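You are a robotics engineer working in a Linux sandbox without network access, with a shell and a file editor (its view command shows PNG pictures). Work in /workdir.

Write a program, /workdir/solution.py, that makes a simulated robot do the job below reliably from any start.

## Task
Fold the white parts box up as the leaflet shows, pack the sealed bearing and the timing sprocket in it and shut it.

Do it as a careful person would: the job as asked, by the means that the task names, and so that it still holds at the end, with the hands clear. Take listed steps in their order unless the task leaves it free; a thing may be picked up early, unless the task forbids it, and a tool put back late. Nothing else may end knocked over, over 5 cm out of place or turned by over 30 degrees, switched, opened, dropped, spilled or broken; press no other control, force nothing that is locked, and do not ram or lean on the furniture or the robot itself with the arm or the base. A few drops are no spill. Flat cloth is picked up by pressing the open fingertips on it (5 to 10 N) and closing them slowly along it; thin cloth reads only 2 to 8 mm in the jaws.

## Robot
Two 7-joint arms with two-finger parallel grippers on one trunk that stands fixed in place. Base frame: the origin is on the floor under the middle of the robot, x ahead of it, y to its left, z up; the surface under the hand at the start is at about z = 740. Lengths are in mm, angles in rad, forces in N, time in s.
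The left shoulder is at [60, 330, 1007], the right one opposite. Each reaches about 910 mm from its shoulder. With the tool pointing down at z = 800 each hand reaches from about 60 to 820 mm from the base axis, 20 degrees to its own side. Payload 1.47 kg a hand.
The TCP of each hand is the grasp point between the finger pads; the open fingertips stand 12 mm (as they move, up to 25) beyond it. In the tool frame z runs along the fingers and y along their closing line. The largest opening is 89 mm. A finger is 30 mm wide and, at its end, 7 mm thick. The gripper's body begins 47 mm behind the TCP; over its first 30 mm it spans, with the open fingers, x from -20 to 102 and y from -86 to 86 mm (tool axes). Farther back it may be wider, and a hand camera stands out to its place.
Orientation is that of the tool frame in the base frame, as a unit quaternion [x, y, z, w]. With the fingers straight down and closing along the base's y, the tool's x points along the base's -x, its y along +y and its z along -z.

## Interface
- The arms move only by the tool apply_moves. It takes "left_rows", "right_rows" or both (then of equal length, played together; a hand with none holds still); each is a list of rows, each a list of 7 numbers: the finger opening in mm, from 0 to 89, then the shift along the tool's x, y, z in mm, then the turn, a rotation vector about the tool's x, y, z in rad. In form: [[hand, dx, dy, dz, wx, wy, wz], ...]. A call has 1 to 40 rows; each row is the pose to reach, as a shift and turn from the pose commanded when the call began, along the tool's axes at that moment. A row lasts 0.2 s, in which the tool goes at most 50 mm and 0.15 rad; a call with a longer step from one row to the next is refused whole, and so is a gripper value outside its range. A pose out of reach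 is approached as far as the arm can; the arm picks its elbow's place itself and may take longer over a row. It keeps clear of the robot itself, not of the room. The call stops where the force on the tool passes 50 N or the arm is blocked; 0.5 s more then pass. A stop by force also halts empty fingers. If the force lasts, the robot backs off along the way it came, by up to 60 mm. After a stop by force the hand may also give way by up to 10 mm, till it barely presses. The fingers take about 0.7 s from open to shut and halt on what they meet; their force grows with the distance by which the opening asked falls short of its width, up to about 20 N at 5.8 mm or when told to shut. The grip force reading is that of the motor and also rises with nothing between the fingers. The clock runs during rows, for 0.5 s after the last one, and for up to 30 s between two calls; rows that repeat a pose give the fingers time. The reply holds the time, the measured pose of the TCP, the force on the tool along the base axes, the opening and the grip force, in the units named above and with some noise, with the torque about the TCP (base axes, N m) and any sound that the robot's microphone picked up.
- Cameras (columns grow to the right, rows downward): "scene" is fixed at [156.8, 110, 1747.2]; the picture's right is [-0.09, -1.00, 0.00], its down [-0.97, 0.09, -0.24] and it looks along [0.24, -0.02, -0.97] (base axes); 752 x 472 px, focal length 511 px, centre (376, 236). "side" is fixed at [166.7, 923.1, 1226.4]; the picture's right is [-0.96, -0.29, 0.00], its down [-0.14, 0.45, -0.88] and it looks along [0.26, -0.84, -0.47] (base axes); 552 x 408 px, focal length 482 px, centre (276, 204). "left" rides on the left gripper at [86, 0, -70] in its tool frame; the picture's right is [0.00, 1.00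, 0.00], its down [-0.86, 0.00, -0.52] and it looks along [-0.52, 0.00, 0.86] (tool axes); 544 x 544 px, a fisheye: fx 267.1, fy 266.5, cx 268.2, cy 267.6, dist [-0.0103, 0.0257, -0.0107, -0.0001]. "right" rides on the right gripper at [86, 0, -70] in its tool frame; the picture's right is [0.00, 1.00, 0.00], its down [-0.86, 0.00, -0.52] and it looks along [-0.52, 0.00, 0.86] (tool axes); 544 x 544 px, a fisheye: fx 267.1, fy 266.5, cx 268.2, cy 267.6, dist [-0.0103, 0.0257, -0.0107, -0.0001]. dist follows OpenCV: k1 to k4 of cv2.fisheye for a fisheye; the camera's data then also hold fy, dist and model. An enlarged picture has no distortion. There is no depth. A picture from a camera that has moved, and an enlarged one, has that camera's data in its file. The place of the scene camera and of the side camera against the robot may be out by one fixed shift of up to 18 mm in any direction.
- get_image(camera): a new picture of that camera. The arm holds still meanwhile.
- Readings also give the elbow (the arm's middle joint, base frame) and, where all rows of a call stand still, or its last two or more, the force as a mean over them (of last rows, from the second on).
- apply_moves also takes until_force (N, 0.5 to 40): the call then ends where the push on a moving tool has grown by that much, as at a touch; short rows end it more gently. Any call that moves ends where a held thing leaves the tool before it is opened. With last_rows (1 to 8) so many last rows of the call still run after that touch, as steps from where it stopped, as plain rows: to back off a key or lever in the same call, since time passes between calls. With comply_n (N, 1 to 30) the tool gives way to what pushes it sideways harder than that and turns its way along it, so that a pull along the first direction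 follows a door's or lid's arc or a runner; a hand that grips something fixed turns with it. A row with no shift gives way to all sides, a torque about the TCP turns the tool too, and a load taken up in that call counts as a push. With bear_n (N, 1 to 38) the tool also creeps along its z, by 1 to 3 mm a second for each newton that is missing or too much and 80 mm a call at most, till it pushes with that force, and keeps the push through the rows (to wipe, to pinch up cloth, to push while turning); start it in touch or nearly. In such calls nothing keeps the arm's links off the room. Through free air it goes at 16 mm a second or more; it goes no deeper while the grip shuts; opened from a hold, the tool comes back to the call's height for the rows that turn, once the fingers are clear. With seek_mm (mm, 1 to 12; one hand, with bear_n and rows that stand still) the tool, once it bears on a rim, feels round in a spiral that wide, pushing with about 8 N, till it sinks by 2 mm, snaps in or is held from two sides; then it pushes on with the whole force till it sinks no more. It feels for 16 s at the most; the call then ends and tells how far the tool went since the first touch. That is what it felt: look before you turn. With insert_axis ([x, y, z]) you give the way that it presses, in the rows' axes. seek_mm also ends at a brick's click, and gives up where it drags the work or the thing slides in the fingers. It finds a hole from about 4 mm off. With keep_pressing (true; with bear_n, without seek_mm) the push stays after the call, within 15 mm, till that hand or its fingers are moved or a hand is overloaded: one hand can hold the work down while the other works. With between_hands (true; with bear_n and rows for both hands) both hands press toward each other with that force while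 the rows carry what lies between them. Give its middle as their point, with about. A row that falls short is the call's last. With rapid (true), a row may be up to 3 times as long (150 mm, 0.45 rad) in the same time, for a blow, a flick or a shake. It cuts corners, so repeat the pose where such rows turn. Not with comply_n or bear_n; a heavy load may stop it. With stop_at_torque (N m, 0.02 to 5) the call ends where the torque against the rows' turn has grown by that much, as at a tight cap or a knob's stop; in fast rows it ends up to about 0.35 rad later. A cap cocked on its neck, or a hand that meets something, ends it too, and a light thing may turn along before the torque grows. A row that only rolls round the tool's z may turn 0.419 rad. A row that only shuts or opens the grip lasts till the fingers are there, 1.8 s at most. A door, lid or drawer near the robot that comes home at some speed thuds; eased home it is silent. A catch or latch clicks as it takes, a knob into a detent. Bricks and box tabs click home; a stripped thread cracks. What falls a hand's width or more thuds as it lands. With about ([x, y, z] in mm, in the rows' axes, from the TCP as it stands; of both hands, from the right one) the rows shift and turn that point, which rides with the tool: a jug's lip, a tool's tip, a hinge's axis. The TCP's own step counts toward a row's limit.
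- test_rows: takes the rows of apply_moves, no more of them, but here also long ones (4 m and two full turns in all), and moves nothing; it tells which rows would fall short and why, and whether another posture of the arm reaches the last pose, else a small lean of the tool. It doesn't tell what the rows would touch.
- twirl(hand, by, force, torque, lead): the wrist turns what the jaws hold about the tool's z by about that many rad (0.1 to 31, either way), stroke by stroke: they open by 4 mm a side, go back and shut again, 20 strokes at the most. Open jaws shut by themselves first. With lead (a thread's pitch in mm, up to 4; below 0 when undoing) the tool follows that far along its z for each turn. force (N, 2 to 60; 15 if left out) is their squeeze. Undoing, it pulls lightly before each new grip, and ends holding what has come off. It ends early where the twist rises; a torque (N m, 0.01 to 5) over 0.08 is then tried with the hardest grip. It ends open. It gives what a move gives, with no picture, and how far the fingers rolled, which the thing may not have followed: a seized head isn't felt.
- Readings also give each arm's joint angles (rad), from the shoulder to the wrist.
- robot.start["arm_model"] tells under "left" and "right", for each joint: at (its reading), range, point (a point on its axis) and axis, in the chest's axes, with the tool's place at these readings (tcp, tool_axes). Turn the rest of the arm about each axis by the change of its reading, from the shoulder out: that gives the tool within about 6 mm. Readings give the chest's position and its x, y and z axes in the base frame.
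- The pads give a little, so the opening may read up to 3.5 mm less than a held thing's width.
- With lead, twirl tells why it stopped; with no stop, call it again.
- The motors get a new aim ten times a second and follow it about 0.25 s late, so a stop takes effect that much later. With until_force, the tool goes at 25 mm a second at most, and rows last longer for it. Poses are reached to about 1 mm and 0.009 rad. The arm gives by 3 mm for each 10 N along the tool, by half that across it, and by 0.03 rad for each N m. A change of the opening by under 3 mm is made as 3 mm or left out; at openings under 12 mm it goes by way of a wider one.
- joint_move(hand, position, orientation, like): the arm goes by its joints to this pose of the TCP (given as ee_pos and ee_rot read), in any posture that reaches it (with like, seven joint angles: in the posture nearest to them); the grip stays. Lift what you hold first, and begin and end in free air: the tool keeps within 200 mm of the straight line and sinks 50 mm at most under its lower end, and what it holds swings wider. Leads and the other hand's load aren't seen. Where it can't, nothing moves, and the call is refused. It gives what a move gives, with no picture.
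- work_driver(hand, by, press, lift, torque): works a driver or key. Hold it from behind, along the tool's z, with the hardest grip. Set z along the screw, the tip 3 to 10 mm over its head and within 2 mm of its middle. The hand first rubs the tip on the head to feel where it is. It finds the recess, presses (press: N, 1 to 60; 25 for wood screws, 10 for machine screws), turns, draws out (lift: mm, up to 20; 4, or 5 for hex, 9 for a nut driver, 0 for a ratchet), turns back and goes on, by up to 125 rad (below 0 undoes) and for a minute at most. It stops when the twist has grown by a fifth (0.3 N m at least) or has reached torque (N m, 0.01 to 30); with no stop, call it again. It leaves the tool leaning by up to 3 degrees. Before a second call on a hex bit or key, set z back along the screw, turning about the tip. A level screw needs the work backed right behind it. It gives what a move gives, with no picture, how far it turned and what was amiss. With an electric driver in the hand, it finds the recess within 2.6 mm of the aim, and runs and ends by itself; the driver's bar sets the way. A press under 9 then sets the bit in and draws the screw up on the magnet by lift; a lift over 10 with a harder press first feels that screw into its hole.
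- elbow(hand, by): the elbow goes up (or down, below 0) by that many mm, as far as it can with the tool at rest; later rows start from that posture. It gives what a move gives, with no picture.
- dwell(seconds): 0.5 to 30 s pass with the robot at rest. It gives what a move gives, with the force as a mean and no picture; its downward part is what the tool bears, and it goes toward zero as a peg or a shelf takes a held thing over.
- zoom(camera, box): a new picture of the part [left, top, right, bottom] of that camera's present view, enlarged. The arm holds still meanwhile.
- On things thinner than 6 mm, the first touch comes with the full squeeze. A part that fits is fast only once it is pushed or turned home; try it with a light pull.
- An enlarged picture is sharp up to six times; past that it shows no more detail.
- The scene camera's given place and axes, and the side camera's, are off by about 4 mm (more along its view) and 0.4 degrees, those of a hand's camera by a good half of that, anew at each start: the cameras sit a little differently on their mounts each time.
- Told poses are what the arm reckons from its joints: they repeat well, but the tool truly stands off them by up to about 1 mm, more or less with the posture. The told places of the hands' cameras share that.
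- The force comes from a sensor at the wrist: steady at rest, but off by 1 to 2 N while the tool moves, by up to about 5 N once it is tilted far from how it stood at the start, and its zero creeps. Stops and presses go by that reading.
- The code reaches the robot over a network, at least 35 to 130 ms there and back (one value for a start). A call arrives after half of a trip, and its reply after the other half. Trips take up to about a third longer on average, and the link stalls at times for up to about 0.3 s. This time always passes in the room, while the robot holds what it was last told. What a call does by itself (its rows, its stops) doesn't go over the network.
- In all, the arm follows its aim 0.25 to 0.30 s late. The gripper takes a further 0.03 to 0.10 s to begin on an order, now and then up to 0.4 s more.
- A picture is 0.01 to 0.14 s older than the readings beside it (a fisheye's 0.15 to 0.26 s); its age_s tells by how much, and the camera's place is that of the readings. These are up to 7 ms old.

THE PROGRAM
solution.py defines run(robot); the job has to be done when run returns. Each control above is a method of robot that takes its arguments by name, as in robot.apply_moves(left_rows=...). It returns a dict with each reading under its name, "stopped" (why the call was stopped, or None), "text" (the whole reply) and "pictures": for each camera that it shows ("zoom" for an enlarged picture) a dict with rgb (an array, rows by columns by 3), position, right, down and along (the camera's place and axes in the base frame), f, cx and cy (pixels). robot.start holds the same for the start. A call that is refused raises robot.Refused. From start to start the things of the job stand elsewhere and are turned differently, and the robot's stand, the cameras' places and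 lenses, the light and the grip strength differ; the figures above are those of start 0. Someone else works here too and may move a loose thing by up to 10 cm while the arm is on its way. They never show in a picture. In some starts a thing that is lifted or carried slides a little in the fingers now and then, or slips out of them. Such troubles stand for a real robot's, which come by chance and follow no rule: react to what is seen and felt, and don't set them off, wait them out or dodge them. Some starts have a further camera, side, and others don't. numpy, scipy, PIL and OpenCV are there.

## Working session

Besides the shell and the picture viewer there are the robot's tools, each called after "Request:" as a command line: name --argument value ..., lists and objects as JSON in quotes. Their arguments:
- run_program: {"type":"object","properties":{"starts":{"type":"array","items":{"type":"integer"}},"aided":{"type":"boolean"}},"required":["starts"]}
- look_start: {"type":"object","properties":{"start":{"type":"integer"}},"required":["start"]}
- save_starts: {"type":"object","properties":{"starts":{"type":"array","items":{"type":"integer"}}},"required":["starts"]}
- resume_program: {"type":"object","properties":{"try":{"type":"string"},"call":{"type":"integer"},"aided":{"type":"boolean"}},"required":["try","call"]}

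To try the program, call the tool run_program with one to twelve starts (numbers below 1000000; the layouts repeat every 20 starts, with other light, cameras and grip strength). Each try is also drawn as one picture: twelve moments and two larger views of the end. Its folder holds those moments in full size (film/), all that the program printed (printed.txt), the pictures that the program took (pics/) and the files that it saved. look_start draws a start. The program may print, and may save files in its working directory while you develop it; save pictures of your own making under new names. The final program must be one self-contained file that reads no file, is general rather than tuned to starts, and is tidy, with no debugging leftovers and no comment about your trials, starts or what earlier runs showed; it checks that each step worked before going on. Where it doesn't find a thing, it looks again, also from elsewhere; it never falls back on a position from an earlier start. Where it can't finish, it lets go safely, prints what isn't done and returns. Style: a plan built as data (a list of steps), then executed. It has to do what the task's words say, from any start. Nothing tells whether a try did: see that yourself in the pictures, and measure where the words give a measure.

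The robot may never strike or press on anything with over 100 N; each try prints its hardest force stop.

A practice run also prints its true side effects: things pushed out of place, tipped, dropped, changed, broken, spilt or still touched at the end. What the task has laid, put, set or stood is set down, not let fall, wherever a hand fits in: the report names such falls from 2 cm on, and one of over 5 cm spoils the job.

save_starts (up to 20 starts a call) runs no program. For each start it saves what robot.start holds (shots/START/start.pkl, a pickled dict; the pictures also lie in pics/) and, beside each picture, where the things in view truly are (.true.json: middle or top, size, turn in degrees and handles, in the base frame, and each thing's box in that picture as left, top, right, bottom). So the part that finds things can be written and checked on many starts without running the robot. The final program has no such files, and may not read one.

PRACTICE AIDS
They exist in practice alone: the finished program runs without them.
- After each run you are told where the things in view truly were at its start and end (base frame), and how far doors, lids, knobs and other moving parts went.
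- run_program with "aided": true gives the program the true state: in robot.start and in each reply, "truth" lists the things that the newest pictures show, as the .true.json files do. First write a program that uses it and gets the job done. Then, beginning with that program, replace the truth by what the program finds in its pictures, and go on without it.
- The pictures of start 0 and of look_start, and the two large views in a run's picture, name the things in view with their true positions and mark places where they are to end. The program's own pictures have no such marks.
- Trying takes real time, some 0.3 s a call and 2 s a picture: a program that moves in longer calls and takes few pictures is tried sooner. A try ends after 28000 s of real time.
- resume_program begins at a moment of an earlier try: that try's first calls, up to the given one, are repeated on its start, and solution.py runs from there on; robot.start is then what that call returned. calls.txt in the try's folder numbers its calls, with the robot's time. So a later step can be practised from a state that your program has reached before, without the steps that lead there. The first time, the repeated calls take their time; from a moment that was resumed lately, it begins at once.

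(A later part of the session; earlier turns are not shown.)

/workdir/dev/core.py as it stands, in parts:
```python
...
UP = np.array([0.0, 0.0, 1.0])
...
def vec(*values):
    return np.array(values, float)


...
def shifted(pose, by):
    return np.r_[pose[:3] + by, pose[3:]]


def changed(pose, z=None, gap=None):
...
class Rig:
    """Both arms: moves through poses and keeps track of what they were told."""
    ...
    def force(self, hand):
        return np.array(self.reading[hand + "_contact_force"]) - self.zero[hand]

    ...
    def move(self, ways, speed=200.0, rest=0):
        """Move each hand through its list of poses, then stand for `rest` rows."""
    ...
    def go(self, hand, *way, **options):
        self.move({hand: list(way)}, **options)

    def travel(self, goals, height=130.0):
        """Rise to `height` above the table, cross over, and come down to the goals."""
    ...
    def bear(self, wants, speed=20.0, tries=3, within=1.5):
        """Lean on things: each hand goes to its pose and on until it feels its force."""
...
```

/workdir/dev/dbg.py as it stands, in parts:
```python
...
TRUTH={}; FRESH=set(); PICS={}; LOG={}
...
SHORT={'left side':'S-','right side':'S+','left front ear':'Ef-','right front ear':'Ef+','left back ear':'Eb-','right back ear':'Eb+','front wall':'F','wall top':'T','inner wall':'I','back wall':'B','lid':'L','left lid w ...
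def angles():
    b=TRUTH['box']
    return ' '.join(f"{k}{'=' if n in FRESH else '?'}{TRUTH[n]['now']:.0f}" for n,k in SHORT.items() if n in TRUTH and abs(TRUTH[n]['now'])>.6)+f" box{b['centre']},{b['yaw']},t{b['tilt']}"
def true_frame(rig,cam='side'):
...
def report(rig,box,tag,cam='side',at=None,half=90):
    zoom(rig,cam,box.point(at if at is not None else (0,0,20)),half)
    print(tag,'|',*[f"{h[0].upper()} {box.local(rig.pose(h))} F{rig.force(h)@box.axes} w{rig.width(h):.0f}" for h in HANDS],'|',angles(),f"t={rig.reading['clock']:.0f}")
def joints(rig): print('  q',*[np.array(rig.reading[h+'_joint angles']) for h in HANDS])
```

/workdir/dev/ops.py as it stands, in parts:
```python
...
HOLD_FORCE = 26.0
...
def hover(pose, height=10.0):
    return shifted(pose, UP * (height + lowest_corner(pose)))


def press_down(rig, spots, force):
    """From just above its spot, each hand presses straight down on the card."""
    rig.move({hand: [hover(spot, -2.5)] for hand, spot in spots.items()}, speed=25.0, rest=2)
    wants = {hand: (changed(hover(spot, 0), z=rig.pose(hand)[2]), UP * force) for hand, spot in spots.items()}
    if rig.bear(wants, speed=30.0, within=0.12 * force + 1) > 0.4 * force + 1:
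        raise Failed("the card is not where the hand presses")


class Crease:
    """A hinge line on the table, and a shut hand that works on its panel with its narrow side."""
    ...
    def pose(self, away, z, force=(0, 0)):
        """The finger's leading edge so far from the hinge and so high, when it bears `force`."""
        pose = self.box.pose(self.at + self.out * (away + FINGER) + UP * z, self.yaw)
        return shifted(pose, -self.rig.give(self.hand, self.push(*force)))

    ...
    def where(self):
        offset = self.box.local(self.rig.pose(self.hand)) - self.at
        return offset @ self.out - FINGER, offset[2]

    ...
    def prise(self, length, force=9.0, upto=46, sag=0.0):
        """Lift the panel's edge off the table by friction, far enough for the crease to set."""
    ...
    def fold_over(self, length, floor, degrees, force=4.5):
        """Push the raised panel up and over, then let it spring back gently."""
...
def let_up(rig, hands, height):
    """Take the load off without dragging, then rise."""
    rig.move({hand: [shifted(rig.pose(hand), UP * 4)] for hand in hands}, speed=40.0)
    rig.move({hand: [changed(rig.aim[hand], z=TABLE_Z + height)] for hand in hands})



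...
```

```bash
cd /workdir/dev; tail -1 ../runs/031_start7/calls.txt; cat > x10.py <<'EOF'
def run(robot):
    rig=Rig(robot); print(robot.start.keys())
    rig.go('left',changed(rig.aim['left'],z=860))
    box=true_frame(rig)
    rep=lambda t:report(rig,box,t,at=(-50,-90,30),half=40)
    rep('free')
    spot=box.pose((0,-88,56),-270)
    rig.travel({'right':hover(spot)},height=100)
    for f in (8,16,25,35):
        rig.bear({'right':(changed(spot,z=min(spot[2],rig.pose('right')[2])),UP*f)}); rep(f)
    let_up(rig,['right'],120); rep('up')
    print({k:v for k,v in TRUTH['inner wall'].items()})
EOF
./mk -r 31 213 core.py dbg.py ops.py x10.py
```

```text
213 325.2 s zoom
/workdir/runs/031_start7 call 213 325.2 state 325.2
```

Request:
resume_program --try "031_start7" --call 213 --aided true

```text
start 7: the program ran to its end; ended at 349 s after 24 calls; force stops 0; side effects: none; picture: runs/032_start7/film.png
truly, at the start (base frame, mm): white parts box middle [490.0, 57.0, 741.0], turned 1.0 degrees; sealed bearing middle [323.0, -253.0, 749.0], turned -153.0 degrees; white parts box inside top [489.0, 59.0, 743.0], turned 1.0 degrees; timing sprocket middle [423.0, -283.0, 750.0], turned 103.0 degrees; white parts box back wall middle [487.0, 174.0, 741.0], turned to -0.0 degrees (shut 90.0, open 0.0); white parts box left side middle [377.0, 54.0, 741.0], turned to 0.0 degrees (shut 90.0, open 0.0); white parts box left back ear middle [375.0, 171.0, 741.0], turned to 0.0 degrees (shut 90.0, open 0.0); white parts box right side middle [602.0, 60.0, 741.0], turned to 0.0 degrees (shut 90.0, open 0.0); white parts box right back ear middle [598.0, 176.0, 741.0], turned to 0.0 degrees (shut 90.0, open 0.0); white parts box front wall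 middle [493.0, -60.0, 741.0], turned to -0.0 degrees (shut 90.0, open 0.0); white parts box lid middle [484.0, 286.0, 741.0], turned to 0.0 degrees (shut 90.0, open 0.0); white parts box left front ear middle [381.0, -64.0, 741.0], turned to -0.0 degrees (shut 90.0, open 0.0); white parts box left lid wing middle [382.0, 287.0, 741.0], turned to 0.0 degrees (shut 90.0, open 0.0); white parts box wall top middle [493.0, -89.0, 741.0], turned to -0.0 degrees (shut 90.0, open 0.0); white parts box right front ear middle [605.0, -58.0, 741.0], turned to -0.0 degrees (shut 90.0, open 0.0); white parts box right lid wing middle [585.0, 292.0, 741.0], turned to 0.0 degrees (shut 90.0, open 0.0)
truly, at the end (base frame, mm): white parts box middle [449.0, 10.0, 742.0], turned 0.0 degrees; sealed bearing middle [323.0, -253.0, 749.0], turned -153.0 degrees; white parts box inside top [449.0, 12.0, 743.0], turned 0.0 degrees; timing sprocket middle [423.0, -283.0, 750.0], turned 103.0 degrees; white parts box wall top middle [449.0, -79.0, 793.0], turned to 87.2 degrees (shut 90.0, open 0.0); white parts box inner wall middle [449.0, -75.0, 768.0], turned to 92.0 degrees (shut 90.0, open 0.0); white parts box front wall middle [449.0, -82.0, 767.0], turned to 89.4 degrees (shut 90.0, open 0.0); white parts box right back ear middle [507.0, 99.0, 768.0], turned to 89.3 degrees (shut 90.0, open 0.0); white parts box left back ear middle [390.0, 98.0, 768.0], turned to 90.3 degrees (shut 90.0, open 0.0); white parts box back wall middle [448.0, 127.0, 742.0], turned to -0.2 degrees (shut 90.0, open 0.0); white parts box right side middle [536.0, 10.0, 767.0], turned to 89.0 degrees (shut 90.0, open 0.0); white parts box left side middle [362.0, 10.0, 767.0], turned to 89.0 degrees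 (shut 90.0, open 0.0); white parts box lid middle [448.0, 239.0, 741.0], turned to 0.1 degrees (shut 90.0, open 0.0); white parts box right lid wing middle [550.0, 243.0, 742.0], turned to 0.1 degrees (shut 90.0, open 0.0); white parts box left lid wing middle [346.0, 242.0, 742.0], turned to 0.1 degrees (shut 90.0, open 0.0); white parts box lid flap middle [448.0, 347.0, 742.0], turned to 0.0 degrees (shut 90.0, open 0.0)
truly, parts that move: white parts box back wall turns from 90 (shut) to 0 (open) degrees: -0 at the start, -0.6 to -0 on the way, -0.2 at the end; white parts box left side turns from 90 (shut) to 0 (open) degrees: 0 at the start, 0 to 89.2 on the way, 89 at the end; white parts box left back ear turns from 90 (shut) to 0 (open) degrees: 0 at the start, 0 to 94.1 on the way, 90.3 at the end; white parts box right side turns from 90 (shut) to 0 (open) degrees: 0 at the start, 0 to 89 on the way, 89 at the end; white parts box right back ear turns from 90 (shut) to 0 (open) degrees: 0 at the start, 0 to 92.1 on the way, 89.3 at the end; white parts box front wall turns from 90 (shut) to 0 (open) degrees: -0 at the start, -0 to 90 on the way, 89.4 at the end; white parts box lid turns from 90 (shut) to 0 (open) degrees: 0 at the start, 0 to 0.1 on the way, 0.1 at the end; white parts box left front ear turns from 90 (shut) to 0 (open) degrees: -0 at the start, -0 to 89.6 on the way, 89.6 at the end
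dict_keys(['stopped', 'text', 'clock', 'left_ee_pos', 'left_ee_rot', 'left_contact_force', 'left_torque', 'left_width', 'left_gripper_force', 'left_joint angles', 'left_elbow', 'right_ee_pos', 'right_ee_rot', 'right_contact_force', 'right_torque', 'right_width', 'right_gripper_force', 'right_joint angles', 'right_elbow', 'chest position', 'chest axes', '5.52 times; it has an f, cx and cy of its own', 'truth', 'pictures', 'arm_model'])
free | L [  2.9  84.2 119.1] F[-0.2  0.1  0.2] w89 R [  0.9 -89.3 119.8] F[ 0.5 -0.7 -0.1] w40 | S-=88 S+=88 Ef-=90 Ef+=90 Eb-=90 Eb+=89 F=90 T=72 I=107 box[450.0, 11.0, 741.0],0.0,t0 t=326
8 | L [  2.7  84.1 118.7] F[-0.3  0.2  0. ] w89 R [ -1.5 -88.1  55. ] F[0.6 0.2 7.2] w0 | S-=89 S+=89 Ef-?90 Ef+=90 Eb-=90 Eb+=89 F=90 T=79 I=100 box[450.0, 11.0, 742.0],0.0,t0 t=335
  MSG heard: click, click
16 | L [  2.6  84.2 118.7] F[-0.4  0.1 -0.1] w89 R [ -1.4 -88.3  54.8] F[ 1.2  1.2 13.7] w0 | S-=89 S+=89 Ef-?90 Ef+=90 Eb-=90 Eb+=89 F=90 T=80 I=99 box[450.0, 11.0, 742.0],0.0,t0 t=339
25 | L [  2.6  84.2 118.8] F[-0.2  0.2 -0.1] w89 R [ -1.5 -88.4  54.4] F[ 2.7  1.3 21. ] w0 | S-=89 S+=89 Ef-?90 Ef+=90 Eb-=90 Eb+=89 F=90 T=83 I=96 box[450.0, 11.0, 742.0],0.0,t0 t=342
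35 | L [  2.5  84.2 118.8] F[-0.3  0.2 -0.1] w89 R [ -1.6 -88.5  54. ] F[ 3.   2.  30.1] w0 | S-=89 S+=89 Ef-?90 Ef+=90 Eb-=90 Eb+=89 F=90 T=87 I=92 box[450.0, 11.0, 742.0],0.0,t0 t=346
up | L [  2.8  84.1 118.7] F[-0.2  0.1  0.1] w89 R [ -1.7 -88.3 119.7] F[-0.2 -0.7 -0.2] w0 | S-=89 S+=89 Ef-?90 Ef+=90 Eb-=90 Eb+=89 F=89 T=87 I=92 box[449.0, 10.0, 742.0],0.0,t0 t=349
{'name': 'white parts box inner wall', 'centre': [449.0, -75.0, 768.0], 'handles': [[449.0, -74.0, 751.0]], 'moves': 'turns', 'axis': [-1.0, 0.0, 0.0], 'pivot': [449.0, -75.0, 793.0], 'now': 92.0, 'shut_open': [90.0, 0.0]}
```

```bash
cd /workdir/dev; tail -1 ../runs/032_start7/calls.txt; cat > x11.py <<'EOF'
def panel(rig,box,c,length,top,shift,name):
    h=c.hand; rep=lambda t:report(rig,box,name+t,cam='scene',at=(0,240,10),half=70)
    rig.travel({h:c.pose(length+5,8)},height=75)
    for i in range(2):
        edge,floor,ok=c.prise(length,force=8); rep('prised')
        rig.go(h,c.pose(edge+4,c.where()[1]),c.pose(edge+4,floor+3),speed=50)
        if ok: break
    c.at=c.at+c.out*(edge-length)+shift
    way=c.fold_over(length,floor,top); rep('over')
    rig.go(h,*way[:9:-2],speed=80); rig.go(h,changed(rig.aim[h],z=820),speed=80); rep('rest')
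def run(robot):
    rig=Rig(robot)
    box=true_frame(rig)
    print({k:(v.get('handles'),v.get('pivot')) for k,v in TRUTH.items() if 'lid' in k or 'back wall' in k})
    spot=box.pose((0,280,3),270,(0,28))
    rig.travel({'left':hover(spot)},height=100); rig.travel({'right':box.pose((-160,100,100),0)},height=100)
    press_down(rig,{'left':spot},HOLD_FORCE); joints(rig)
    panel(rig,box,Crease(rig,box,'right',0,(-82,245),(-1,0)),44.3,170,[0,-25,0],'W-'); joints(rig)
    rig.go('right',box.pose((-60,155,85),0),box.pose((160,155,85),0),box.pose((160,245,85),0))
    panel(rig,box,Crease(rig,box,'right',0,(82,245),(1,0)),44.3,170,[0,-25,0],'W+'); joints(rig)
    let_up(rig,['left'],100)
    box=true_frame(rig,'scene')
    spot=box.pose((0,205,3),-270,(0,-8))
    c=Crease(rig,box,'left',270,(0,316),(0,1))
    rig.travel({'left':c.pose(52,8)},height=100); rig.travel({'right':hover(spot)},height=100)
    press_down(rig,{'right':spot},HOLD_FORCE); joints(rig)
    panel(rig,box,c,46.5,175,[0,0,0],'P')
    let_up(rig,['right'],100); report(rig,box,'end',at=(0,200,10),half=200)
EOF
./mk -r 32 237 core.py dbg.py ops.py x11.py
```

```text
237 348.8 s zoom
/workdir/runs/032_start7 call 237 348.8 state 348.8
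```

Request:
resume_program --try "032_start7" --call 237 --aided true

```text
start 7: the program crashed; ended at 431 s after 43 calls; force stops 0; side effects: parts carton lid is still touched; picture: runs/033_start7/film.png
truly, at the start (base frame, mm): white parts box middle [490.0, 57.0, 741.0], turned 1.0 degrees; sealed bearing middle [323.0, -253.0, 749.0], turned -153.0 degrees; white parts box inside top [489.0, 59.0, 743.0], turned 1.0 degrees; timing sprocket middle [423.0, -283.0, 750.0], turned 103.0 degrees; white parts box back wall middle [487.0, 174.0, 741.0], turned to -0.0 degrees (shut 90.0, open 0.0); white parts box left side middle [377.0, 54.0, 741.0], turned to 0.0 degrees (shut 90.0, open 0.0); white parts box left back ear middle [375.0, 171.0, 741.0], turned to 0.0 degrees (shut 90.0, open 0.0); white parts box right side middle [602.0, 60.0, 741.0], turned to 0.0 degrees (shut 90.0, open 0.0); white parts box right back ear middle [598.0, 176.0, 741.0], turned to 0.0 degrees (shut 90.0, open 0.0); white parts box front wall middle [493.0, -60.0, 741.0], turned to -0.0 degrees (shut 90.0, open 0.0); white parts box lid middle [484.0, 286.0, 741.0], turned to 0.0 degrees (shut 90.0, open 0.0); white parts box left front ear middle [381.0, -64.0, 741.0], turned to -0.0 degrees (shut 90.0, open 0.0); white parts box left lid wing middle [382.0, 287.0, 741.0], turned to 0.0 degrees (shut 90.0, open 0.0); white parts box wall top middle [493.0, -89.0, 741.0], turned to -0.0 degrees (shut 90.0, open 0.0); white parts box right front ear middle [605.0, -58.0, 741.0], turned to -0.0 degrees (shut 90.0, open 0.0); white parts box right lid wing middle [585.0, 292.0, 741.0], turned to 0.0 degrees (shut 90.0, open 0.0)
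truly, at the end (base frame, mm): white parts box middle [451.0, 10.0, 742.0], turned 1.0 degrees; sealed bearing middle [323.0, -253.0, 749.0], turned -153.0 degrees; white parts box inside top [451.0, 11.0, 743.0], turned 1.0 degrees; timing sprocket middle [423.0, -283.0, 750.0], turned 103.0 degrees; white parts box lid flap middle [447.0, 346.0, 741.0], turned to 0.1 degrees (shut 90.0, open 0.0); white parts box lid middle [449.0, 239.0, 741.0], turned to -0.0 degrees (shut 90.0, open 0.0); white parts box left lid wing middle [366.0, 241.0, 761.0], turned to 89.2 degrees (shut 90.0, open 0.0); white parts box right lid wing middle [551.0, 243.0, 742.0], turned to 0.1 degrees (shut 90.0, open 0.0); white parts box right back ear middle [508.0, 99.0, 767.0], turned to 89.3 degrees (shut 90.0, open 0.0); white parts box back wall middle [450.0, 127.0, 741.0], turned to -0.0 degrees (shut 90.0, open 0.0); white parts box right side middle [538.0, 11.0, 767.0], turned to 89.0 degrees (shut 90.0, open 0.0); white parts box left back ear middle [392.0, 97.0, 767.0], turned to 90.3 degrees (shut 90.0, open 0.0); leaflet middle [751.0, -16.0, 873.0], turned -95.0 degrees; white parts box right front ear middle [510.0, -78.0, 768.0], turned to 89.6 degrees (shut 90.0, open 0.0); white parts box left side middle [364.0, 9.0, 767.0], turned to 89.0 degrees (shut 90.0, open 0.0); white parts box wall top middle [452.0, -79.0, 793.0], turned to 87.2 degrees (shut 90.0, open 0.0)
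truly, parts that move: white parts box back wall turns from 90 (shut) to 0 (open) degrees: -0 at the start, -0.2 to -0 on the way, -0 at the end; white parts box left side turns from 90 (shut) to 0 (open) degrees: 0 at the start, 0 to 89.2 on the way, 89 at the end; white parts box left back ear turns from 90 (shut) to 0 (open) degrees: 0 at the start, 0 to 92.3 on the way, 90.3 at the end; white parts box right side turns from 90 (shut) to 0 (open) degrees: 0 at the start, 0 to 89 on the way, 89 at the end; white parts box right back ear turns from 90 (shut) to 0 (open) degrees: 0 at the start, 0 to 89.8 on the way, 89.3 at the end; white parts box front wall turns from 90 (shut) to 0 (open) degrees: -0 at the start, -0 to 89.8 on the way, 89.4 at the end; white parts box lid turns from 90 (shut) to 0 (open) degrees: 0 at the start, 0 to 0.1 on the way, -0 at the end; white parts box left front ear turns from 90 (shut) to 0 (open) degrees: -0 at the start, -0 to -0 on the way, -0 at the end
.0, 742.0]], [448.0, 326.0, 741.0])}
  q [-0.1  0.2 -0.   2.5  0.8  0.7  0.7] [ 1.3  0.2 -0.2  2.1  0.1  0.8 -2.1]
  bite1 [43.1  0. ] [5.9 0.9] -0.19976000120004755
  bite2 [43.1  0. ] [8.3 3. ]
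  lift [22.8 33.2] [0.1 0.3]
W-prised | L [ -0.9 280.2   9.7] F[ 2.7 -0.9 23.8] w0 R [-119.8  242.5   33.2] F[-0.1  0.2  0.3] w0 | S-=89 S+=89 Eb-=90 Eb+=89 F=89 T=87 I=92 box[449.0, 10.0, 742.0],0.0,t0 t=392
  bite1 [42.9  0. ] [7.1 2.8] -0.19976000144004047
  bite2 [42.9  0.1] [8.1 2.5]
  lift [28.4 32.6] [8. 2.]
W-prised | L [ -0.7 279.9   9.7] F[ 3.5 -1.5 23.3] w0 R [-125.4  243.2   32.6] F[-8.  -1.9  2. ] w0 | S-=89 S+=89 Eb-=90 Eb+=89 F=89 T=87 I=92 W-=49 box[451.0, 10.0, 742.0],1.0,t0 t=417
  over [-30.8   8.4] [1.1 3.7]
W-over | L [ -0.8 279.9   9.7] F[ 3.2 -1.5 23.7] w0 R [-64.8 219.8   8.4] F[-1.1  2.3  3.7] w0 | S-=89 S+=89 Eb-=90 Eb+=89 F=89 T=87 I=92 W-=169 box[451.0, 10.0, 742.0],1.0,t0 t=425
W-rest | L [ -0.8 279.9   9.7] F[ 2.9 -1.4 23.7] w0 R [-90.1 217.8  80.2] F[-0.5  0.1  0.1] w0 | S-=89 S+=89 Eb-=90 Eb+=89 F=89 T=87 I=92 W-=89 box[451.0, 10.0, 742.0],1.0,t0 t=428
  q [-0.1  0.2 -0.   2.5  0.8  0.7  0.7] [ 1.2  0.7 -0.2  1.4  0.2  1.  -2.2]
  MSG right hand out of reach, approached as far as the arm can: row 8 (row 8: the arm is stretched; short by 28.0 mm and 0.0 rad)
  FAIL left [448.4 289.9 749.7 269.7  -0.9  27.8   0. ] [ 2.9 -1.3 23.8] [-0.1  0.2 -0.   2.5  0.8  0.7  0.7]
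  FAIL right [581.1 164.2 824.8   0.   -0.   -0.1   0. ] [-0.5  0.2  0.2] [ 0.8  1.3 -0.2  0.4  0.2  1.5 -2.4]
Traceback (most recent call last):
  File "solution.py", line 416, in run
    rig.go('right',box.pose((-60,155,85),0),box.pose((160,155,85),0),box.pose((160,245,85),0))
    ~~~~~~^^^^^^^^^^^^^^^^^^^^^^^^^^^^^^^^^^^^^^^^^^^^^^^^^^^^^^^^^^^^^^^^^^^^^^^^^^^^^^^^^^^^
  File "solution.py", line 180, in go
    self.move({hand: list(way)}, **options)
    ~~~~~~~~~^^^^^^^^^^^^^^^^^^^^^^^^^^^^^^
  File "solution.py", line 166, in move
    self.check(reply, parts)
    ~~~~~~~~~~^^^^^^^^^^^^^^
  File "solution.py", line 254, in check
    try: _check(s,r,hands)
         ~~~~~~^^^^^^^^^^^
  File "solution.py", line 177, in check
    raise Failed(f"a move was cut short ({reply['stopped'] or 'out of reach'})")
<run_path>.Failed: a move was cut short (out of reach)
```

```bash
cd /workdir/dev; cat > x11.py <<'EOF'
def panel(rig,box,c,length,top,shift,name):
    h=c.hand; rep=lambda t:report(rig,box,name+t,cam='scene',at=(0,240,10),half=70)
    for i in range(3):
        edge,floor,ok=c.prise(length,force=11+2*i); rep('prised')
        rig.go(h,c.pose(edge+4,c.where()[1]),c.pose(edge+4,floor+3),speed=50)
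        if ok: break
    c.at=c.at+c.out*(edge-length)+shift
    way=c.fold_over(length,floor,top); rep('over'); joints(rig)
    rig.go(h,*way[:9:-2],speed=80); rig.go(h,changed(rig.aim[h],z=820),speed=80); rep('rest')
def run(robot):
    rig=Rig(robot)
    for s in (-1,1):
        box=true_frame(rig,'scene')
        spot=box.pose((-15*s,188,3),-270,(-10*s,-10))
        c=Crease(rig,box,'left',90+90*s,(82*s,228),(s,0))
        rig.travel({'left':c.pose(49.3,8),'right':hover(spot)},height=100)
        press_down(rig,{'right':spot},HOLD_FORCE); joints(rig)
        panel(rig,box,c,44.3,173,[0,32,0],'W')
        let_up(rig,['right'],100)
    box=true_frame(rig,'scene')
    spot=box.pose((0,200,3),-270,(0,-10))
    c=Crease(rig,box,'left',270,(0,316),(0,1))
    rig.travel({'left':c.pose(52,8),'right':hover(spot)},height=100)
    press_down(rig,{'right':spot},HOLD_FORCE); joints(rig)
    panel(rig,box,c,46.5,177,[0,0,0],'P')
    let_up(rig,['right'],100); report(rig,box,'end',at=(0,200,10),half=200)
EOF
./mk -r 32 237 core.py dbg.py ops.py x11.py
```

```text
/workdir/runs/032_start7 call 237 348.8 state 348.8
```

Request:
resume_program --try "032_start7" --call 237 --aided true

```text
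start 7: the program crashed; ended at 351 s after 2 calls; force stops 1, the hardest at 50 N; side effects: none; picture: runs/034_start7/film.png
truly, at the start (base frame, mm): white parts box middle [490.0, 57.0, 741.0], turned 1.0 degrees; sealed bearing middle [323.0, -253.0, 749.0], turned -153.0 degrees; white parts box inside top [489.0, 59.0, 743.0], turned 1.0 degrees; timing sprocket middle [423.0, -283.0, 750.0], turned 103.0 degrees; white parts box back wall middle [487.0, 174.0, 741.0], turned to -0.0 degrees (shut 90.0, open 0.0); white parts box left side middle [377.0, 54.0, 741.0], turned to 0.0 degrees (shut 90.0, open 0.0); white parts box left back ear middle [375.0, 171.0, 741.0], turned to 0.0 degrees (shut 90.0, open 0.0); white parts box right side middle [602.0, 60.0, 741.0], turned to 0.0 degrees (shut 90.0, open 0.0); white parts box right back ear middle [598.0, 176.0, 741.0], turned to 0.0 degrees (shut 90.0, open 0.0); white parts box front wall middle [493.0, -60.0, 741.0], turned to -0.0 degrees (shut 90.0, open 0.0); white parts box lid middle [484.0, 286.0, 741.0], turned to 0.0 degrees (shut 90.0, open 0.0); white parts box left front ear middle [381.0, -64.0, 741.0], turned to -0.0 degrees (shut 90.0, open 0.0); white parts box left lid wing middle [382.0, 287.0, 741.0], turned to 0.0 degrees (shut 90.0, open 0.0); white parts box wall top middle [493.0, -89.0, 741.0], turned to -0.0 degrees (shut 90.0, open 0.0); white parts box right front ear middle [605.0, -58.0, 741.0], turned to -0.0 degrees (shut 90.0, open 0.0); white parts box right lid wing middle [585.0, 292.0, 741.0], turned to 0.0 degrees (shut 90.0, open 0.0)
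truly, at the end (base frame, mm): white parts box middle [449.0, 10.0, 742.0], turned 0.0 degrees; sealed bearing middle [323.0, -253.0, 749.0], turned -153.0 degrees; white parts box inside top [449.0, 12.0, 743.0], turned 0.0 degrees; timing sprocket middle [423.0, -283.0, 750.0], turned 103.0 degrees; white parts box left back ear middle [390.0, 98.0, 768.0], turned to 90.3 degrees (shut 90.0, open 0.0); white parts box right back ear middle [507.0, 99.0, 768.0], turned to 89.3 degrees (shut 90.0, open 0.0); white parts box back wall middle [448.0, 127.0, 742.0], turned to -0.2 degrees (shut 90.0, open 0.0); white parts box right side middle [536.0, 10.0, 767.0], turned to 89.0 degrees (shut 90.0, open 0.0); white parts box left side middle [362.0, 10.0, 767.0], turned to 89.0 degrees (shut 90.0, open 0.0); white parts box wall top middle [449.0, -79.0, 793.0], turned to 87.2 degrees (shut 90.0, open 0.0); white parts box inner wall middle [449.0, -75.0, 768.0], turned to 92.0 degrees (shut 90.0, open 0.0); white parts box front wall middle [449.0, -82.0, 767.0], turned to 89.4 degrees (shut 90.0, open 0.0); white parts box right front ear middle [507.0, -78.0, 768.0], turned to 89.6 degrees (shut 90.0, open 0.0); white parts box left front ear middle [392.0, -79.0, 768.0], turned to 89.6 degrees (shut 90.0, open 0.0); white parts box lid middle [448.0, 239.0, 741.0], turned to 0.1 degrees (shut 90.0, open 0.0); white parts box left lid wing middle [346.0, 242.0, 742.0], turned to 0.1 degrees (shut 90.0, open 0.0)
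truly, parts that move: white parts box back wall turns from 90 (shut) to 0 (open) degrees: -0 at the start, -0.2 to -0 on the way, -0.2 at the end; white parts box left side turns from 90 (shut) to 0 (open) degrees: 0 at the start, 0 to 89 on the way, 89 at the end; white parts box left back ear turns from 90 (shut) to 0 (open) degrees: 0 at the start, 0 to 90.3 on the way, 90.3 at the end; white parts box right side turns from 90 (shut) to 0 (open) degrees: 0 at the start, 0 to 89 on the way, 89 at the end; white parts box right back ear turns from 90 (shut) to 0 (open) degrees: 0 at the start, 0 to 89.3 on the way, 89.3 at the end; white parts box front wall turns from 90 (shut) to 0 (open) degrees: -0 at the start, -0 to 89.4 on the way, 89.4 at the end; white parts box lid turns from 90 (shut) to 0 (open) degrees: 0 at the start, 0 to 0.1 on the way, 0.1 at the end; white parts box left front ear turns from 90 (shut) to 0 (open) degrees: -0 at the start, -0 to 89.6 on the way, 89.6 at the end
  MSG right hand out of reach, approached as far as the arm can: row 4 (row 4: the arm would meet the other arm; short by 24.0 mm and 0.017 rad)
  MSG stops so far: 1, the hardest at 50 N
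  MSG stopped in row 5 (right hand): the force on the tool passed its limit at 50 N (the readings are from after the stop) (hand on the other arm); the commanded pose is now the measured one
  FAIL left [439.2 117.6 853.7 243.7   1.8   3.8  40.9] [ 1.1  2.1 -0.8] [0.2 0.  0.3 2.3 0.1 0.8 1.5]
  FAIL right [ 457.2   51.2  850.8 -268.5    2.3   -9.8    0. ] [-1.2 -2.5  0.4] [ 1.3  0.4 -0.6  1.9  0.5  0.9  1.9]
Traceback (most recent call last):
  File "solution.py", line 413, in run
    rig.travel({'left':c.pose(49.3,8),'right':hover(spot)},height=100)
    ~~~~~~~~~~^^^^^^^^^^^^^^^^^^^^^^^^^^^^^^^^^^^^^^^^^^^^^^^^^^^^^^^^
  File "solution.py", line 189, in travel
    self.move({hand: [changed(goal, z=level[hand])] for hand, goal in goals.items()})
    ~~~~~~~~~^^^^^^^^^^^^^^^^^^^^^^^^^^^^^^^^^^^^^^^^^^^^^^^^^^^^^^^^^^^^^^^^^^^^^^^^
  File "solution.py", line 166, in move
    self.check(reply, parts)
    ~~~~~~~~~~^^^^^^^^^^^^^^
  File "solution.py", line 254, in check
    try: _check(s,r,hands)
         ~~~~~~^^^^^^^^^^^
  File "solution.py", line 177, in check
    raise Failed(f"a move was cut short ({reply['stopped'] or 'out of reach'})")
<run_path>.Failed: a move was cut short (stopped in row 5 (right hand): the force on the tool passed its limit at 50 N (the readings are from after the stop) (hand on the other arm); the commanded pose is now the measured one)
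```

```bash
cd /workdir/dev; cat >> ops.py <<'EOF'


PARK = {"left": vec(400, 400, 900), "right": vec(400, -250, 900)}


def park(rig, *hands):
    rig.move({hand: [changed(rig.aim[hand], z=max(900, rig.aim[hand][2]))] for hand in hands})
    rig.move({hand: [np.r_[PARK[hand], rig.aim[hand][3:]]] for hand in hands})


def reach(rig, goals):
    """Turn at the parking place, then go to the goals, one hand after the other."""
    park(rig, *goals)
    rig.move({hand: [np.r_[PARK[hand], goal[3:]]] for hand, goal in goals.items()})
    for hand, goal in goals.items():
        rig.travel({hand: goal}, height=110)
EOF
sed -i "s/rig.travel({'left':c.pose(49.3,8),'right':hover(spot)},height=100)/reach(rig,{'right':hover(spot),'left':c.pose(49.3,8)})/; s/rig.travel({'left':c.pose(52,8),'right':hover(spot)},height=100)/reach(rig,{'right':hover(spot),'left':c.pose(52,8)})/" x11.py; ./mk -r 32 237 core.py dbg.py ops.py x11.py
```

```text
/workdir/runs/032_start7 call 237 348.8 state 348.8
```

Request:
resume_program --try "032_start7" --call 237 --aided true

```text
start 7: the program ran to its end; ended at 534 s after 101 calls; force stops 0; side effects: none; picture: runs/035_start7/film.png
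truly, at the start (base frame, mm): white parts box middle [490.0, 57.0, 741.0], turned 1.0 degrees; sealed bearing middle [323.0, -253.0, 749.0], turned -153.0 degrees; white parts box inside top [489.0, 59.0, 743.0], turned 1.0 degrees; timing sprocket middle [423.0, -283.0, 750.0], turned 103.0 degrees; white parts box back wall middle [487.0, 174.0, 741.0], turned to -0.0 degrees (shut 90.0, open 0.0); white parts box left side middle [377.0, 54.0, 741.0], turned to 0.0 degrees (shut 90.0, open 0.0); white parts box left back ear middle [375.0, 171.0, 741.0], turned to 0.0 degrees (shut 90.0, open 0.0); white parts box right side middle [602.0, 60.0, 741.0], turned to 0.0 degrees (shut 90.0, open 0.0); white parts box right back ear middle [598.0, 176.0, 741.0], turned to 0.0 degrees (shut 90.0, open 0.0); white parts box front wall middle [493.0, -60.0, 741.0], turned to -0.0 degrees (shut 90.0, open 0.0); white parts box lid middle [484.0, 286.0, 741.0], turned to 0.0 degrees (shut 90.0, open 0.0); white parts box left front ear middle [381.0, -64.0, 741.0], turned to -0.0 degrees (shut 90.0, open 0.0); white parts box left lid wing middle [382.0, 287.0, 741.0], turned to 0.0 degrees (shut 90.0, open 0.0); white parts box wall top middle [493.0, -89.0, 741.0], turned to -0.0 degrees (shut 90.0, open 0.0); white parts box right front ear middle [605.0, -58.0, 741.0], turned to -0.0 degrees (shut 90.0, open 0.0); white parts box right lid wing middle [585.0, 292.0, 741.0], turned to 0.0 degrees (shut 90.0, open 0.0)
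truly, at the end (base frame, mm): white parts box middle [448.0, 7.0, 742.0], turned 1.0 degrees; sealed bearing middle [323.0, -253.0, 749.0], turned -153.0 degrees; white parts box inside top [448.0, 9.0, 743.0], turned 1.0 degrees; timing sprocket middle [423.0, -283.0, 750.0], turned 103.0 degrees; white parts box lid flap middle [443.0, 322.0, 763.0], turned to 92.8 degrees (shut 90.0, open 0.0); white parts box lid middle [444.0, 237.0, 741.0], turned to -0.0 degrees (shut 90.0, open 0.0); white parts box left lid wing middle [363.0, 239.0, 761.0], turned to 91.3 degrees (shut 90.0, open 0.0); white parts box right lid wing middle [525.0, 241.0, 761.0], turned to 92.0 degrees (shut 90.0, open 0.0); white parts box back wall middle [446.0, 125.0, 741.0], turned to -0.0 degrees (shut 90.0, open 0.0); white parts box right back ear middle [505.0, 97.0, 767.0], turned to 89.3 degrees (shut 90.0, open 0.0); white parts box left back ear middle [388.0, 94.0, 767.0], turned to 90.2 degrees (shut 90.0, open 0.0); white parts box left side middle [361.0, 6.0, 767.0], turned to 89.0 degrees (shut 90.0, open 0.0); white parts box right side middle [535.0, 9.0, 767.0], turned to 89.0 degrees (shut 90.0, open 0.0); white parts box wall top middle [450.0, -81.0, 793.0], turned to 87.2 degrees (shut 90.0, open 0.0); white parts box inner wall middle [450.0, -77.0, 768.0], turned to 92.0 degrees (shut 90.0, open 0.0); white parts box front wall middle [450.0, -84.0, 767.0], turned to 89.4 degrees (shut 90.0, open 0.0)
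truly, parts that move: white parts box back wall turns from 90 (shut) to 0 (open) degrees: -0 at the start, -0.2 to -0 on the way, -0 at the end; white parts box left side turns from 90 (shut) to 0 (open) degrees: 0 at the start, 0 to 89 on the way, 89 at the end; white parts box left back ear turns from 90 (shut) to 0 (open) degrees: 0 at the start, 0 to 90.3 on the way, 90.2 at the end; white parts box right side turns from 90 (shut) to 0 (open) degrees: 0 at the start, 0 to 89 on the way, 89 at the end; white parts box right back ear turns from 90 (shut) to 0 (open) degrees: 0 at the start, 0 to 89.3 on the way, 89.3 at the end; white parts box front wall turns from 90 (shut) to 0 (open) degrees: -0 at the start, -0 to 89.4 on the way, 89.4 at the end; white parts box lid turns from 90 (shut) to 0 (open) degrees: 0 at the start, 0 to 0.1 on the way, -0 at the end; white parts box left front ear turns from 90 (shut) to 0 (open) degrees: -0 at the start, -0 to 89.6 on the way, 89.6 at the end
9.4   7.5] [4.  6.8]
Wover | L [-66.5 260.1   7.5] F[-4.  -1.4  6.8] w0 R [ 14.9 188.4   5.3] F[ 1.7  3.7 25.2] w0 | S-=89 S+=89 Ef-?90 Ef+=90 Eb-=90 Eb+=89 F?89 T=87 I=92 W-=172 box[449.0, 10.0, 742.0],0.0,t0 t=408
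  q [ 1.1 -0.  -0.9  2.8 -0.1  0.4 -2.9] [ 1.3  1.  -0.7  1.3  0.9  1.1  1.9]
Wrest | L [-94.8 260.   79.1] F[ 0.   0.4 -0.2] w0 R [ 14.9 188.4   5.3] F[ 1.7  3.5 25.1] w0 | S-=89 S+=89 Ef-?90 Ef+=90 Eb-=90 Eb+=89 F?89 T=87 I=92 W-=91 box[449.0, 10.0, 742.0],0.0,t0 t=411
  q [ 0.3  0.5 -0.1  1.9  0.1  0.7  0.1] [ 1.4  0.7 -0.4  1.8  0.5  0.5  2.2]
  bite1 [43.3  0.6] [5.7 3.4] 0.40004799990401807
  bite2 [42.6  0.6] [7.2 5. ]
  lift [27.3 31.5] [7.8 1.4]
Wprised | L [124.3 228.4  31.5] F[7.8 1.7 1.4] w0 R [-17.5 187.5   5.3] F[-1.9 -0.3 26. ] w0 | S-=89 S+=89 Ef-=90 Ef+?90 Eb-=90 Eb+=89 F?89 T=87 I=92 W-=91 W+=47 box[448.0, 10.0, 742.0],1.0,t0 t=464
  over [-31.6   7.6] [2.6 6.7]
Wover | L [ 63.7 259.6   7.6] F[ 2.6 -0.7  6.7] w0 R [-17.5 187.6   5.3] F[-1.5 -0.1 25.7] w0 | S-=89 S+=89 Ef-=90 Ef+?90 Eb-=90 Eb+=89 F?89 T=87 I=92 W-=91 W+=172 box[448.0, 10.0, 742.0],1.0,t0 t=472
  q [ 0.3  0.3 -0.2  2.3  0.1  0.5  0.1] [ 1.4  0.7 -0.4  1.8  0.5  0.5  2.2]
Wrest | L [ 91.3 259.9  78.5] F[ 0.2 -0.1  0.4] w0 R [-17.5 187.6   5.3] F[-1.7 -0.2 25.8] w0 | S-=89 S+=89 Ef-=90 Ef+?90 Eb-=90 Eb+=89 F?89 T=87 I=92 W-=91 W+=92 box[448.0, 10.0, 742.0],1.0,t0 t=475
  q [-0.1  0.1 -0.1  2.5  0.   0.5  1.4] [ 1.4  0.9 -0.7  1.5  0.9  0.9  2. ]
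  bite1 [42.8  0.6] [8.8 2.8] 0.6000000000000227
  bite2 [42.3  0.5] [11.2  3.2]
  lift [24.9 34.7] [5.8 2.4]
Pprised | L [ -1.8 355.9  34.7] F[-0.4  5.8  2.4] w0 R [  0.  198.6   5.2] F[ 0.9 -0.9 25. ] w0 | S-=89 S+=89 Ef-?90 Ef+?90 Eb-=90 Eb+=89 F=89 T=87 I=92 W-=91 W+=92 P=54 box[449.0, 8.0, 742.0],1.0,t0 t=520
  over [-33.2   8.1] [ 3.  14.3]
Pover | L [ -2.6 293.6   8.1] F[-4.   3.  14.3] w0 R [ -0.  198.6   5.2] F[ 1.3 -0.5 24.6] w0 | S-=89 S+=89 Ef-?90 Ef+?90 Eb-=90 Eb+=89 F=89 T=87 I=92 W-=91 W+=92 P=172 box[449.0, 8.0, 742.0],1.0,t0 t=528
  q [ 0.1  0.1 -0.   2.6  0.   0.5  1.6] [ 1.4  0.9 -0.7  1.5  0.9  0.9  2. ]
Prest | L [ -1.6 322.6  78.9] F[ 0.1  0.1 -0.6] w0 R [  0.  198.6   5.2] F[ 0.8 -0.9 25.1] w0 | S-=89 S+=89 Ef-?90 Ef+?90 Eb-=90 Eb+=89 F=89 T=87 I=92 W-=91 W+=92 P=93 box[449.0, 8.0, 742.0],1.0,t0 t=531
end | L [ -1.5 322.6  79. ] F[ 0.   0.  -0.4] w0 R [ -0.4 198.3  99.3] F[-0.  -0.3  0.2] w0 | S-=89 S+=89 Ef-?90 Ef+?90 Eb-=90 Eb+=89 F=89 T=87 I=92 W-=91 W+=92 P=93 box[448.0, 7.0, 742.0],1.0,t0 t=534
```

```bash
cd /workdir/dev; tail -1 ../runs/035_start7/calls.txt; python3 - <<'EOF'
s=open('dbg.py').read()
s=s.replace("def angles():\n    b=TRUTH['box']\n","ONLY=None\ndef angles():\n    b=TRUTH['box']\n").replace("if n in TRUTH and abs","if (ONLY is None or k in ONLY) and n in TRUTH and abs")
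open('dbg.py','w').write(s)
EOF
cat > x12.py <<'EOF'
ONLY='B L W- W+ P Eb- Eb+'.split()
def run(robot):
    rig=Rig(robot)
    box=true_frame(rig,'scene')
    rep=lambda t:report(rig,box,t,at=(0,0,70),half=130)
    spot=box.pose((0,-102,54),-270)
    c=Crease(rig,box,'left',270,(0,91.5),(0,1))
    reach(rig,{'right':hover(spot),'left':c.pose(232,8)})
    press_down(rig,{'right':spot},22)
    edge,floor,ok=c.prise(225,force=5,upto=25,sag=1); rep('prised')
    def up(d): a=np.radians(d); return c.pose(225*np.cos(a)+1.5,225*np.sin(a)-18)
    rig.go('left',*[up(d) for d in range(30,61,5)],speed=80,rest=2); rep(60)
    rig.go('left',*[up(d) for d in range(65,91,5)],speed=80,rest=2); rep(90); joints(rig)
    def over(d,r=150,back=0): a=np.radians(d); return c.pose(back-r*np.sin(a)+1.5*np.cos(a),52.6+r*np.cos(a)+1.5*np.sin(a))
    for d in (20,40,55,65,72,78,84,90):
        rig.go('left',over(d-5),over(d),speed=60,rest=2); rep(d)
        if rig.force('left')[2]>12: break
EOF
./mk -r 35 338 core.py dbg.py ops.py x12.py
```

```text
338 534.2 s zoom
/workdir/runs/035_start7 call 338 534.2 state 534.1
```

Request:
resume_program --try "035_start7" --call 338 --aided true

```text
start 7: the program crashed; ended at 584 s after 34 calls; force stops 0; side effects: parts carton roll is still touched; picture: runs/036_start7/film.png
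truly, at the start (base frame, mm): white parts box middle [490.0, 57.0, 741.0], turned 1.0 degrees; sealed bearing middle [323.0, -253.0, 749.0], turned -153.0 degrees; white parts box inside top [489.0, 59.0, 743.0], turned 1.0 degrees; timing sprocket middle [423.0, -283.0, 750.0], turned 103.0 degrees; white parts box back wall middle [487.0, 174.0, 741.0], turned to -0.0 degrees (shut 90.0, open 0.0); white parts box left side middle [377.0, 54.0, 741.0], turned to 0.0 degrees (shut 90.0, open 0.0); white parts box left back ear middle [375.0, 171.0, 741.0], turned to 0.0 degrees (shut 90.0, open 0.0); white parts box right side middle [602.0, 60.0, 741.0], turned to 0.0 degrees (shut 90.0, open 0.0); white parts box right back ear middle [598.0, 176.0, 741.0], turned to 0.0 degrees (shut 90.0, open 0.0); white parts box front wall middle [493.0, -60.0, 741.0], turned to -0.0 degrees (shut 90.0, open 0.0); white parts box lid middle [484.0, 286.0, 741.0], turned to 0.0 degrees (shut 90.0, open 0.0); white parts box left front ear middle [381.0, -64.0, 741.0], turned to -0.0 degrees (shut 90.0, open 0.0); white parts box left lid wing middle [382.0, 287.0, 741.0], turned to 0.0 degrees (shut 90.0, open 0.0); white parts box wall top middle [493.0, -89.0, 741.0], turned to -0.0 degrees (shut 90.0, open 0.0); white parts box right front ear middle [605.0, -58.0, 741.0], turned to -0.0 degrees (shut 90.0, open 0.0); white parts box right lid wing middle [585.0, 292.0, 741.0], turned to 0.0 degrees (shut 90.0, open 0.0)
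truly, at the end (base frame, mm): white parts box middle [446.0, 6.0, 742.0], turned 1.0 degrees; sealed bearing middle [323.0, -253.0, 749.0], turned -153.0 degrees; white parts box inside top [446.0, 7.0, 743.0], turned 1.0 degrees; timing sprocket middle [423.0, -283.0, 750.0], turned 103.0 degrees; white parts box wall top middle [448.0, -83.0, 793.0], turned to 87.2 degrees (shut 90.0, open 0.0); white parts box front wall middle [448.0, -86.0, 767.0], turned to 89.6 degrees (shut 90.0, open 0.0); white parts box inner wall middle [448.0, -79.0, 768.0], turned to 91.9 degrees (shut 90.0, open 0.0); white parts box left front ear middle [390.0, -84.0, 767.0], turned to 89.7 degrees (shut 90.0, open 0.0); white parts box right front ear middle [505.0, -82.0, 767.0], turned to 89.7 degrees (shut 90.0, open 0.0); white parts box left side middle [359.0, 4.0, 767.0], turned to 89.1 degrees (shut 90.0, open 0.0); white parts box right side middle [533.0, 7.0, 767.0], turned to 89.1 degrees (shut 90.0, open 0.0); white parts box left back ear middle [387.0, 93.0, 768.0], turned to 90.2 degrees (shut 90.0, open 0.0); white parts box right back ear middle [503.0, 95.0, 768.0], turned to 89.3 degrees (shut 90.0, open 0.0); white parts box back wall middle [445.0, 123.0, 742.0], turned to -0.6 degrees (shut 90.0, open 0.0); white parts box lid middle [443.0, 233.0, 759.0], turned to 11.8 degrees (shut 90.0, open 0.0); white parts box right lid wing middle [524.0, 234.0, 779.0], turned to 91.9 degrees (shut 90.0, open 0.0)
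truly, parts that move: white parts box back wall turns from 90 (shut) to 0 (open) degrees: -0 at the start, -0.8 to -0 on the way, -0.6 at the end; white parts box left side turns from 90 (shut) to 0 (open) degrees: 0 at the start, 0 to 89.1 on the way, 89.1 at the end; white parts box left back ear turns from 90 (shut) to 0 (open) degrees: 0 at the start, 0 to 90.3 on the way, 90.2 at the end; white parts box right side turns from 90 (shut) to 0 (open) degrees: 0 at the start, 0 to 89.1 on the way, 89.1 at the end; white parts box right back ear turns from 90 (shut) to 0 (open) degrees: 0 at the start, 0 to 89.3 on the way, 89.3 at the end; white parts box front wall turns from 90 (shut) to 0 (open) degrees: -0 at the start, -0 to 89.8 on the way, 89.6 at the end; white parts box lid turns from 90 (shut) to 0 (open) degrees: 0 at the start, 0 to 14.6 on the way, 11.8 at the end; white parts box left front ear turns from 90 (shut) to 0 (open) degrees: -0 at the start, -0 to 89.9 on the way, 89.7 at the end
  bite1 [224.8   0.6] [2.6 3.1] 0.5
  bite2 [224.5   0.6] [4.6 2.1]
  lift [200.6  95.8] [2.6 0. ]
prised | L [ -1.4 307.1  95.8] F[-0.4  2.6  0. ] w0 R [  -1.4 -103.4   53.9] F[ 2.   0.1 17. ] w0 | Eb-=90 Eb+?89 L=15 W-=91 W+=92 P=93 box[447.0, 6.0, 742.0],1.0,t0 t=571
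60 | L [ -0.8 219.8 175.7] F[-0.3  0.  -0.1] w0 R [  -1.9 -103.6   54. ] F[ 1.5 -0.  17.2] w0 | Eb-=90 Eb+?89 L=12 W-=91 W+=92 P=92 box[447.0, 6.0, 742.0],1.0,t0 t=575
90 | L [ -1.  107.6 205.6] F[ 0.1 -0.2 -0.4] w0 R [  -2.  -103.7   54. ] F[ 1.3 -0.2 17.4] w0 | Eb-=90 Eb+=89 B=-1 L?12 W-=91 W+=92 P?92 box[447.0, 6.0, 742.0],1.0,t0 t=578
  q [ 0.2 -0.1  0.3  2.1  0.   1.1  2.1] [ 1.5  0.3 -1.   2.3  0.5  0.7  1.8]
20 | L [ -1.5  56.5 193. ] F[ 0.1  0.1 -0.2] w0 R [  -2.  -103.6   54. ] F[ 1.1 -0.3 17.4] w0 | Eb-=90 Eb+=89 B=-1 L?12 W-=91 W+=92 P?92 box[446.0, 6.0, 742.0],1.0,t0 t=581
40 | L [ -1.1  10.7 167.5] F[ 0.1  0.1 -0.2] w0 R [  -2.1 -103.7   54. ] F[ 1.  -0.2 17.5] w0 | Eb-=90 Eb+=89 L?12 W-=91 W+=92 P?92 box[446.0, 6.0, 742.0],1.0,t0 t=583
  MSG left hand out of reach, approached as far as the arm can: row 4 (row 4: the arm would meet the other arm; short by 5.0 mm and 0.0 rad)
  FAIL left [447.   -0.9 887.3 271.    0.1   0.1   0. ] [ 0.1 -0.1 -0.3] [ 0.4  0.2  0.4  2.  -0.1  1.   2.4]
  FAIL right [ 448.4  -96.4  794.  -269.    -0.6   -0.8    0. ] [ 1.  -0.1 17.6] [ 1.5  0.3 -1.   2.3  0.5  0.7  1.8]
Traceback (most recent call last):
  File "solution.py", line 430, in run
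    rig.go('left',over(d-5),over(d),speed=60,rest=2); rep(d)
    ~~~~~~^^^^^^^^^^^^^^^^^^^^^^^^^^^^^^^^^^^^^^^^^^
  File "solution.py", line 180, in go
    self.move({hand: list(way)}, **options)
    ~~~~~~~~~^^^^^^^^^^^^^^^^^^^^^^^^^^^^^^
  File "solution.py", line 166, in move
    self.check(reply, parts)
    ~~~~~~~~~~^^^^^^^^^^^^^^
  File "solution.py", line 254, in check
    try: _check(s,r,hands)
         ~~~~~~^^^^^^^^^^^
  File "solution.py", line 177, in check
    raise Failed(f"a move was cut short ({reply['stopped'] or 'out of reach'})")
<run_path>.Failed: a move was cut short (out of reach)
```

```bash
cd /workdir/dev; cat > x12.py <<'EOF'
ONLY='B L W- W+ P Eb- Eb+'.split()
def back_dir(d): return vec(0,np.cos(np.radians(d)),np.sin(np.radians(d)))
def lid_point(B,L,r): return vec(0,91.5,1.5)+51.1*back_dir(B)+r*back_dir(B+L)+1.5*back_dir(B+L-90)
def corner(box,p,lean): return box.pose(p+15*back_dir(-lean),270,(0,lean))
def run(robot):
    rig=Rig(robot)
    box=true_frame(rig,'scene')
    rep=lambda t:report(rig,box,t,cam='scene',at=(0,80,70),half=100)
    spot=box.pose((0,-102,52),-270,(0,-15))
    c=Crease(rig,box,'left',270,(0,142.6),(0,1))
    reach(rig,{'right':hover(spot),'left':c.pose(181,8)})
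    press_down(rig,{'right':shifted(spot,-UP*3)},25)
    edge,floor,ok=c.prise(174.5,force=4,upto=25,sag=0); rep('prised')
    def up(d): a=np.radians(d); return c.pose(174*np.cos(a)+1.5,174*np.sin(a)-18)
    rig.go('left',*[up(d) for d in range(30,96,5)],speed=80,rest=2); rep(95); joints(rig)
    rig.go('left',corner(box,lid_point(0,80,150),28),speed=80,rest=2); rep('lean')
    rig.go('left',corner(box,lid_point(0,80,18),28),speed=80,rest=2); rep('low'); joints(rig)
    for B in (15,30,45,60,75,90):
        rig.go('left',*[corner(box,lid_point(b,70,14) if b<50 else lid_point(b,0,-8),28-b*.3) for b in (B-10,B-5,B)],speed=30,rest=2); rep(B)
EOF
./mk -r 35 338 core.py dbg.py ops.py x12.py
```

```text
/workdir/runs/035_start7 call 338 534.2 state 534.1
```

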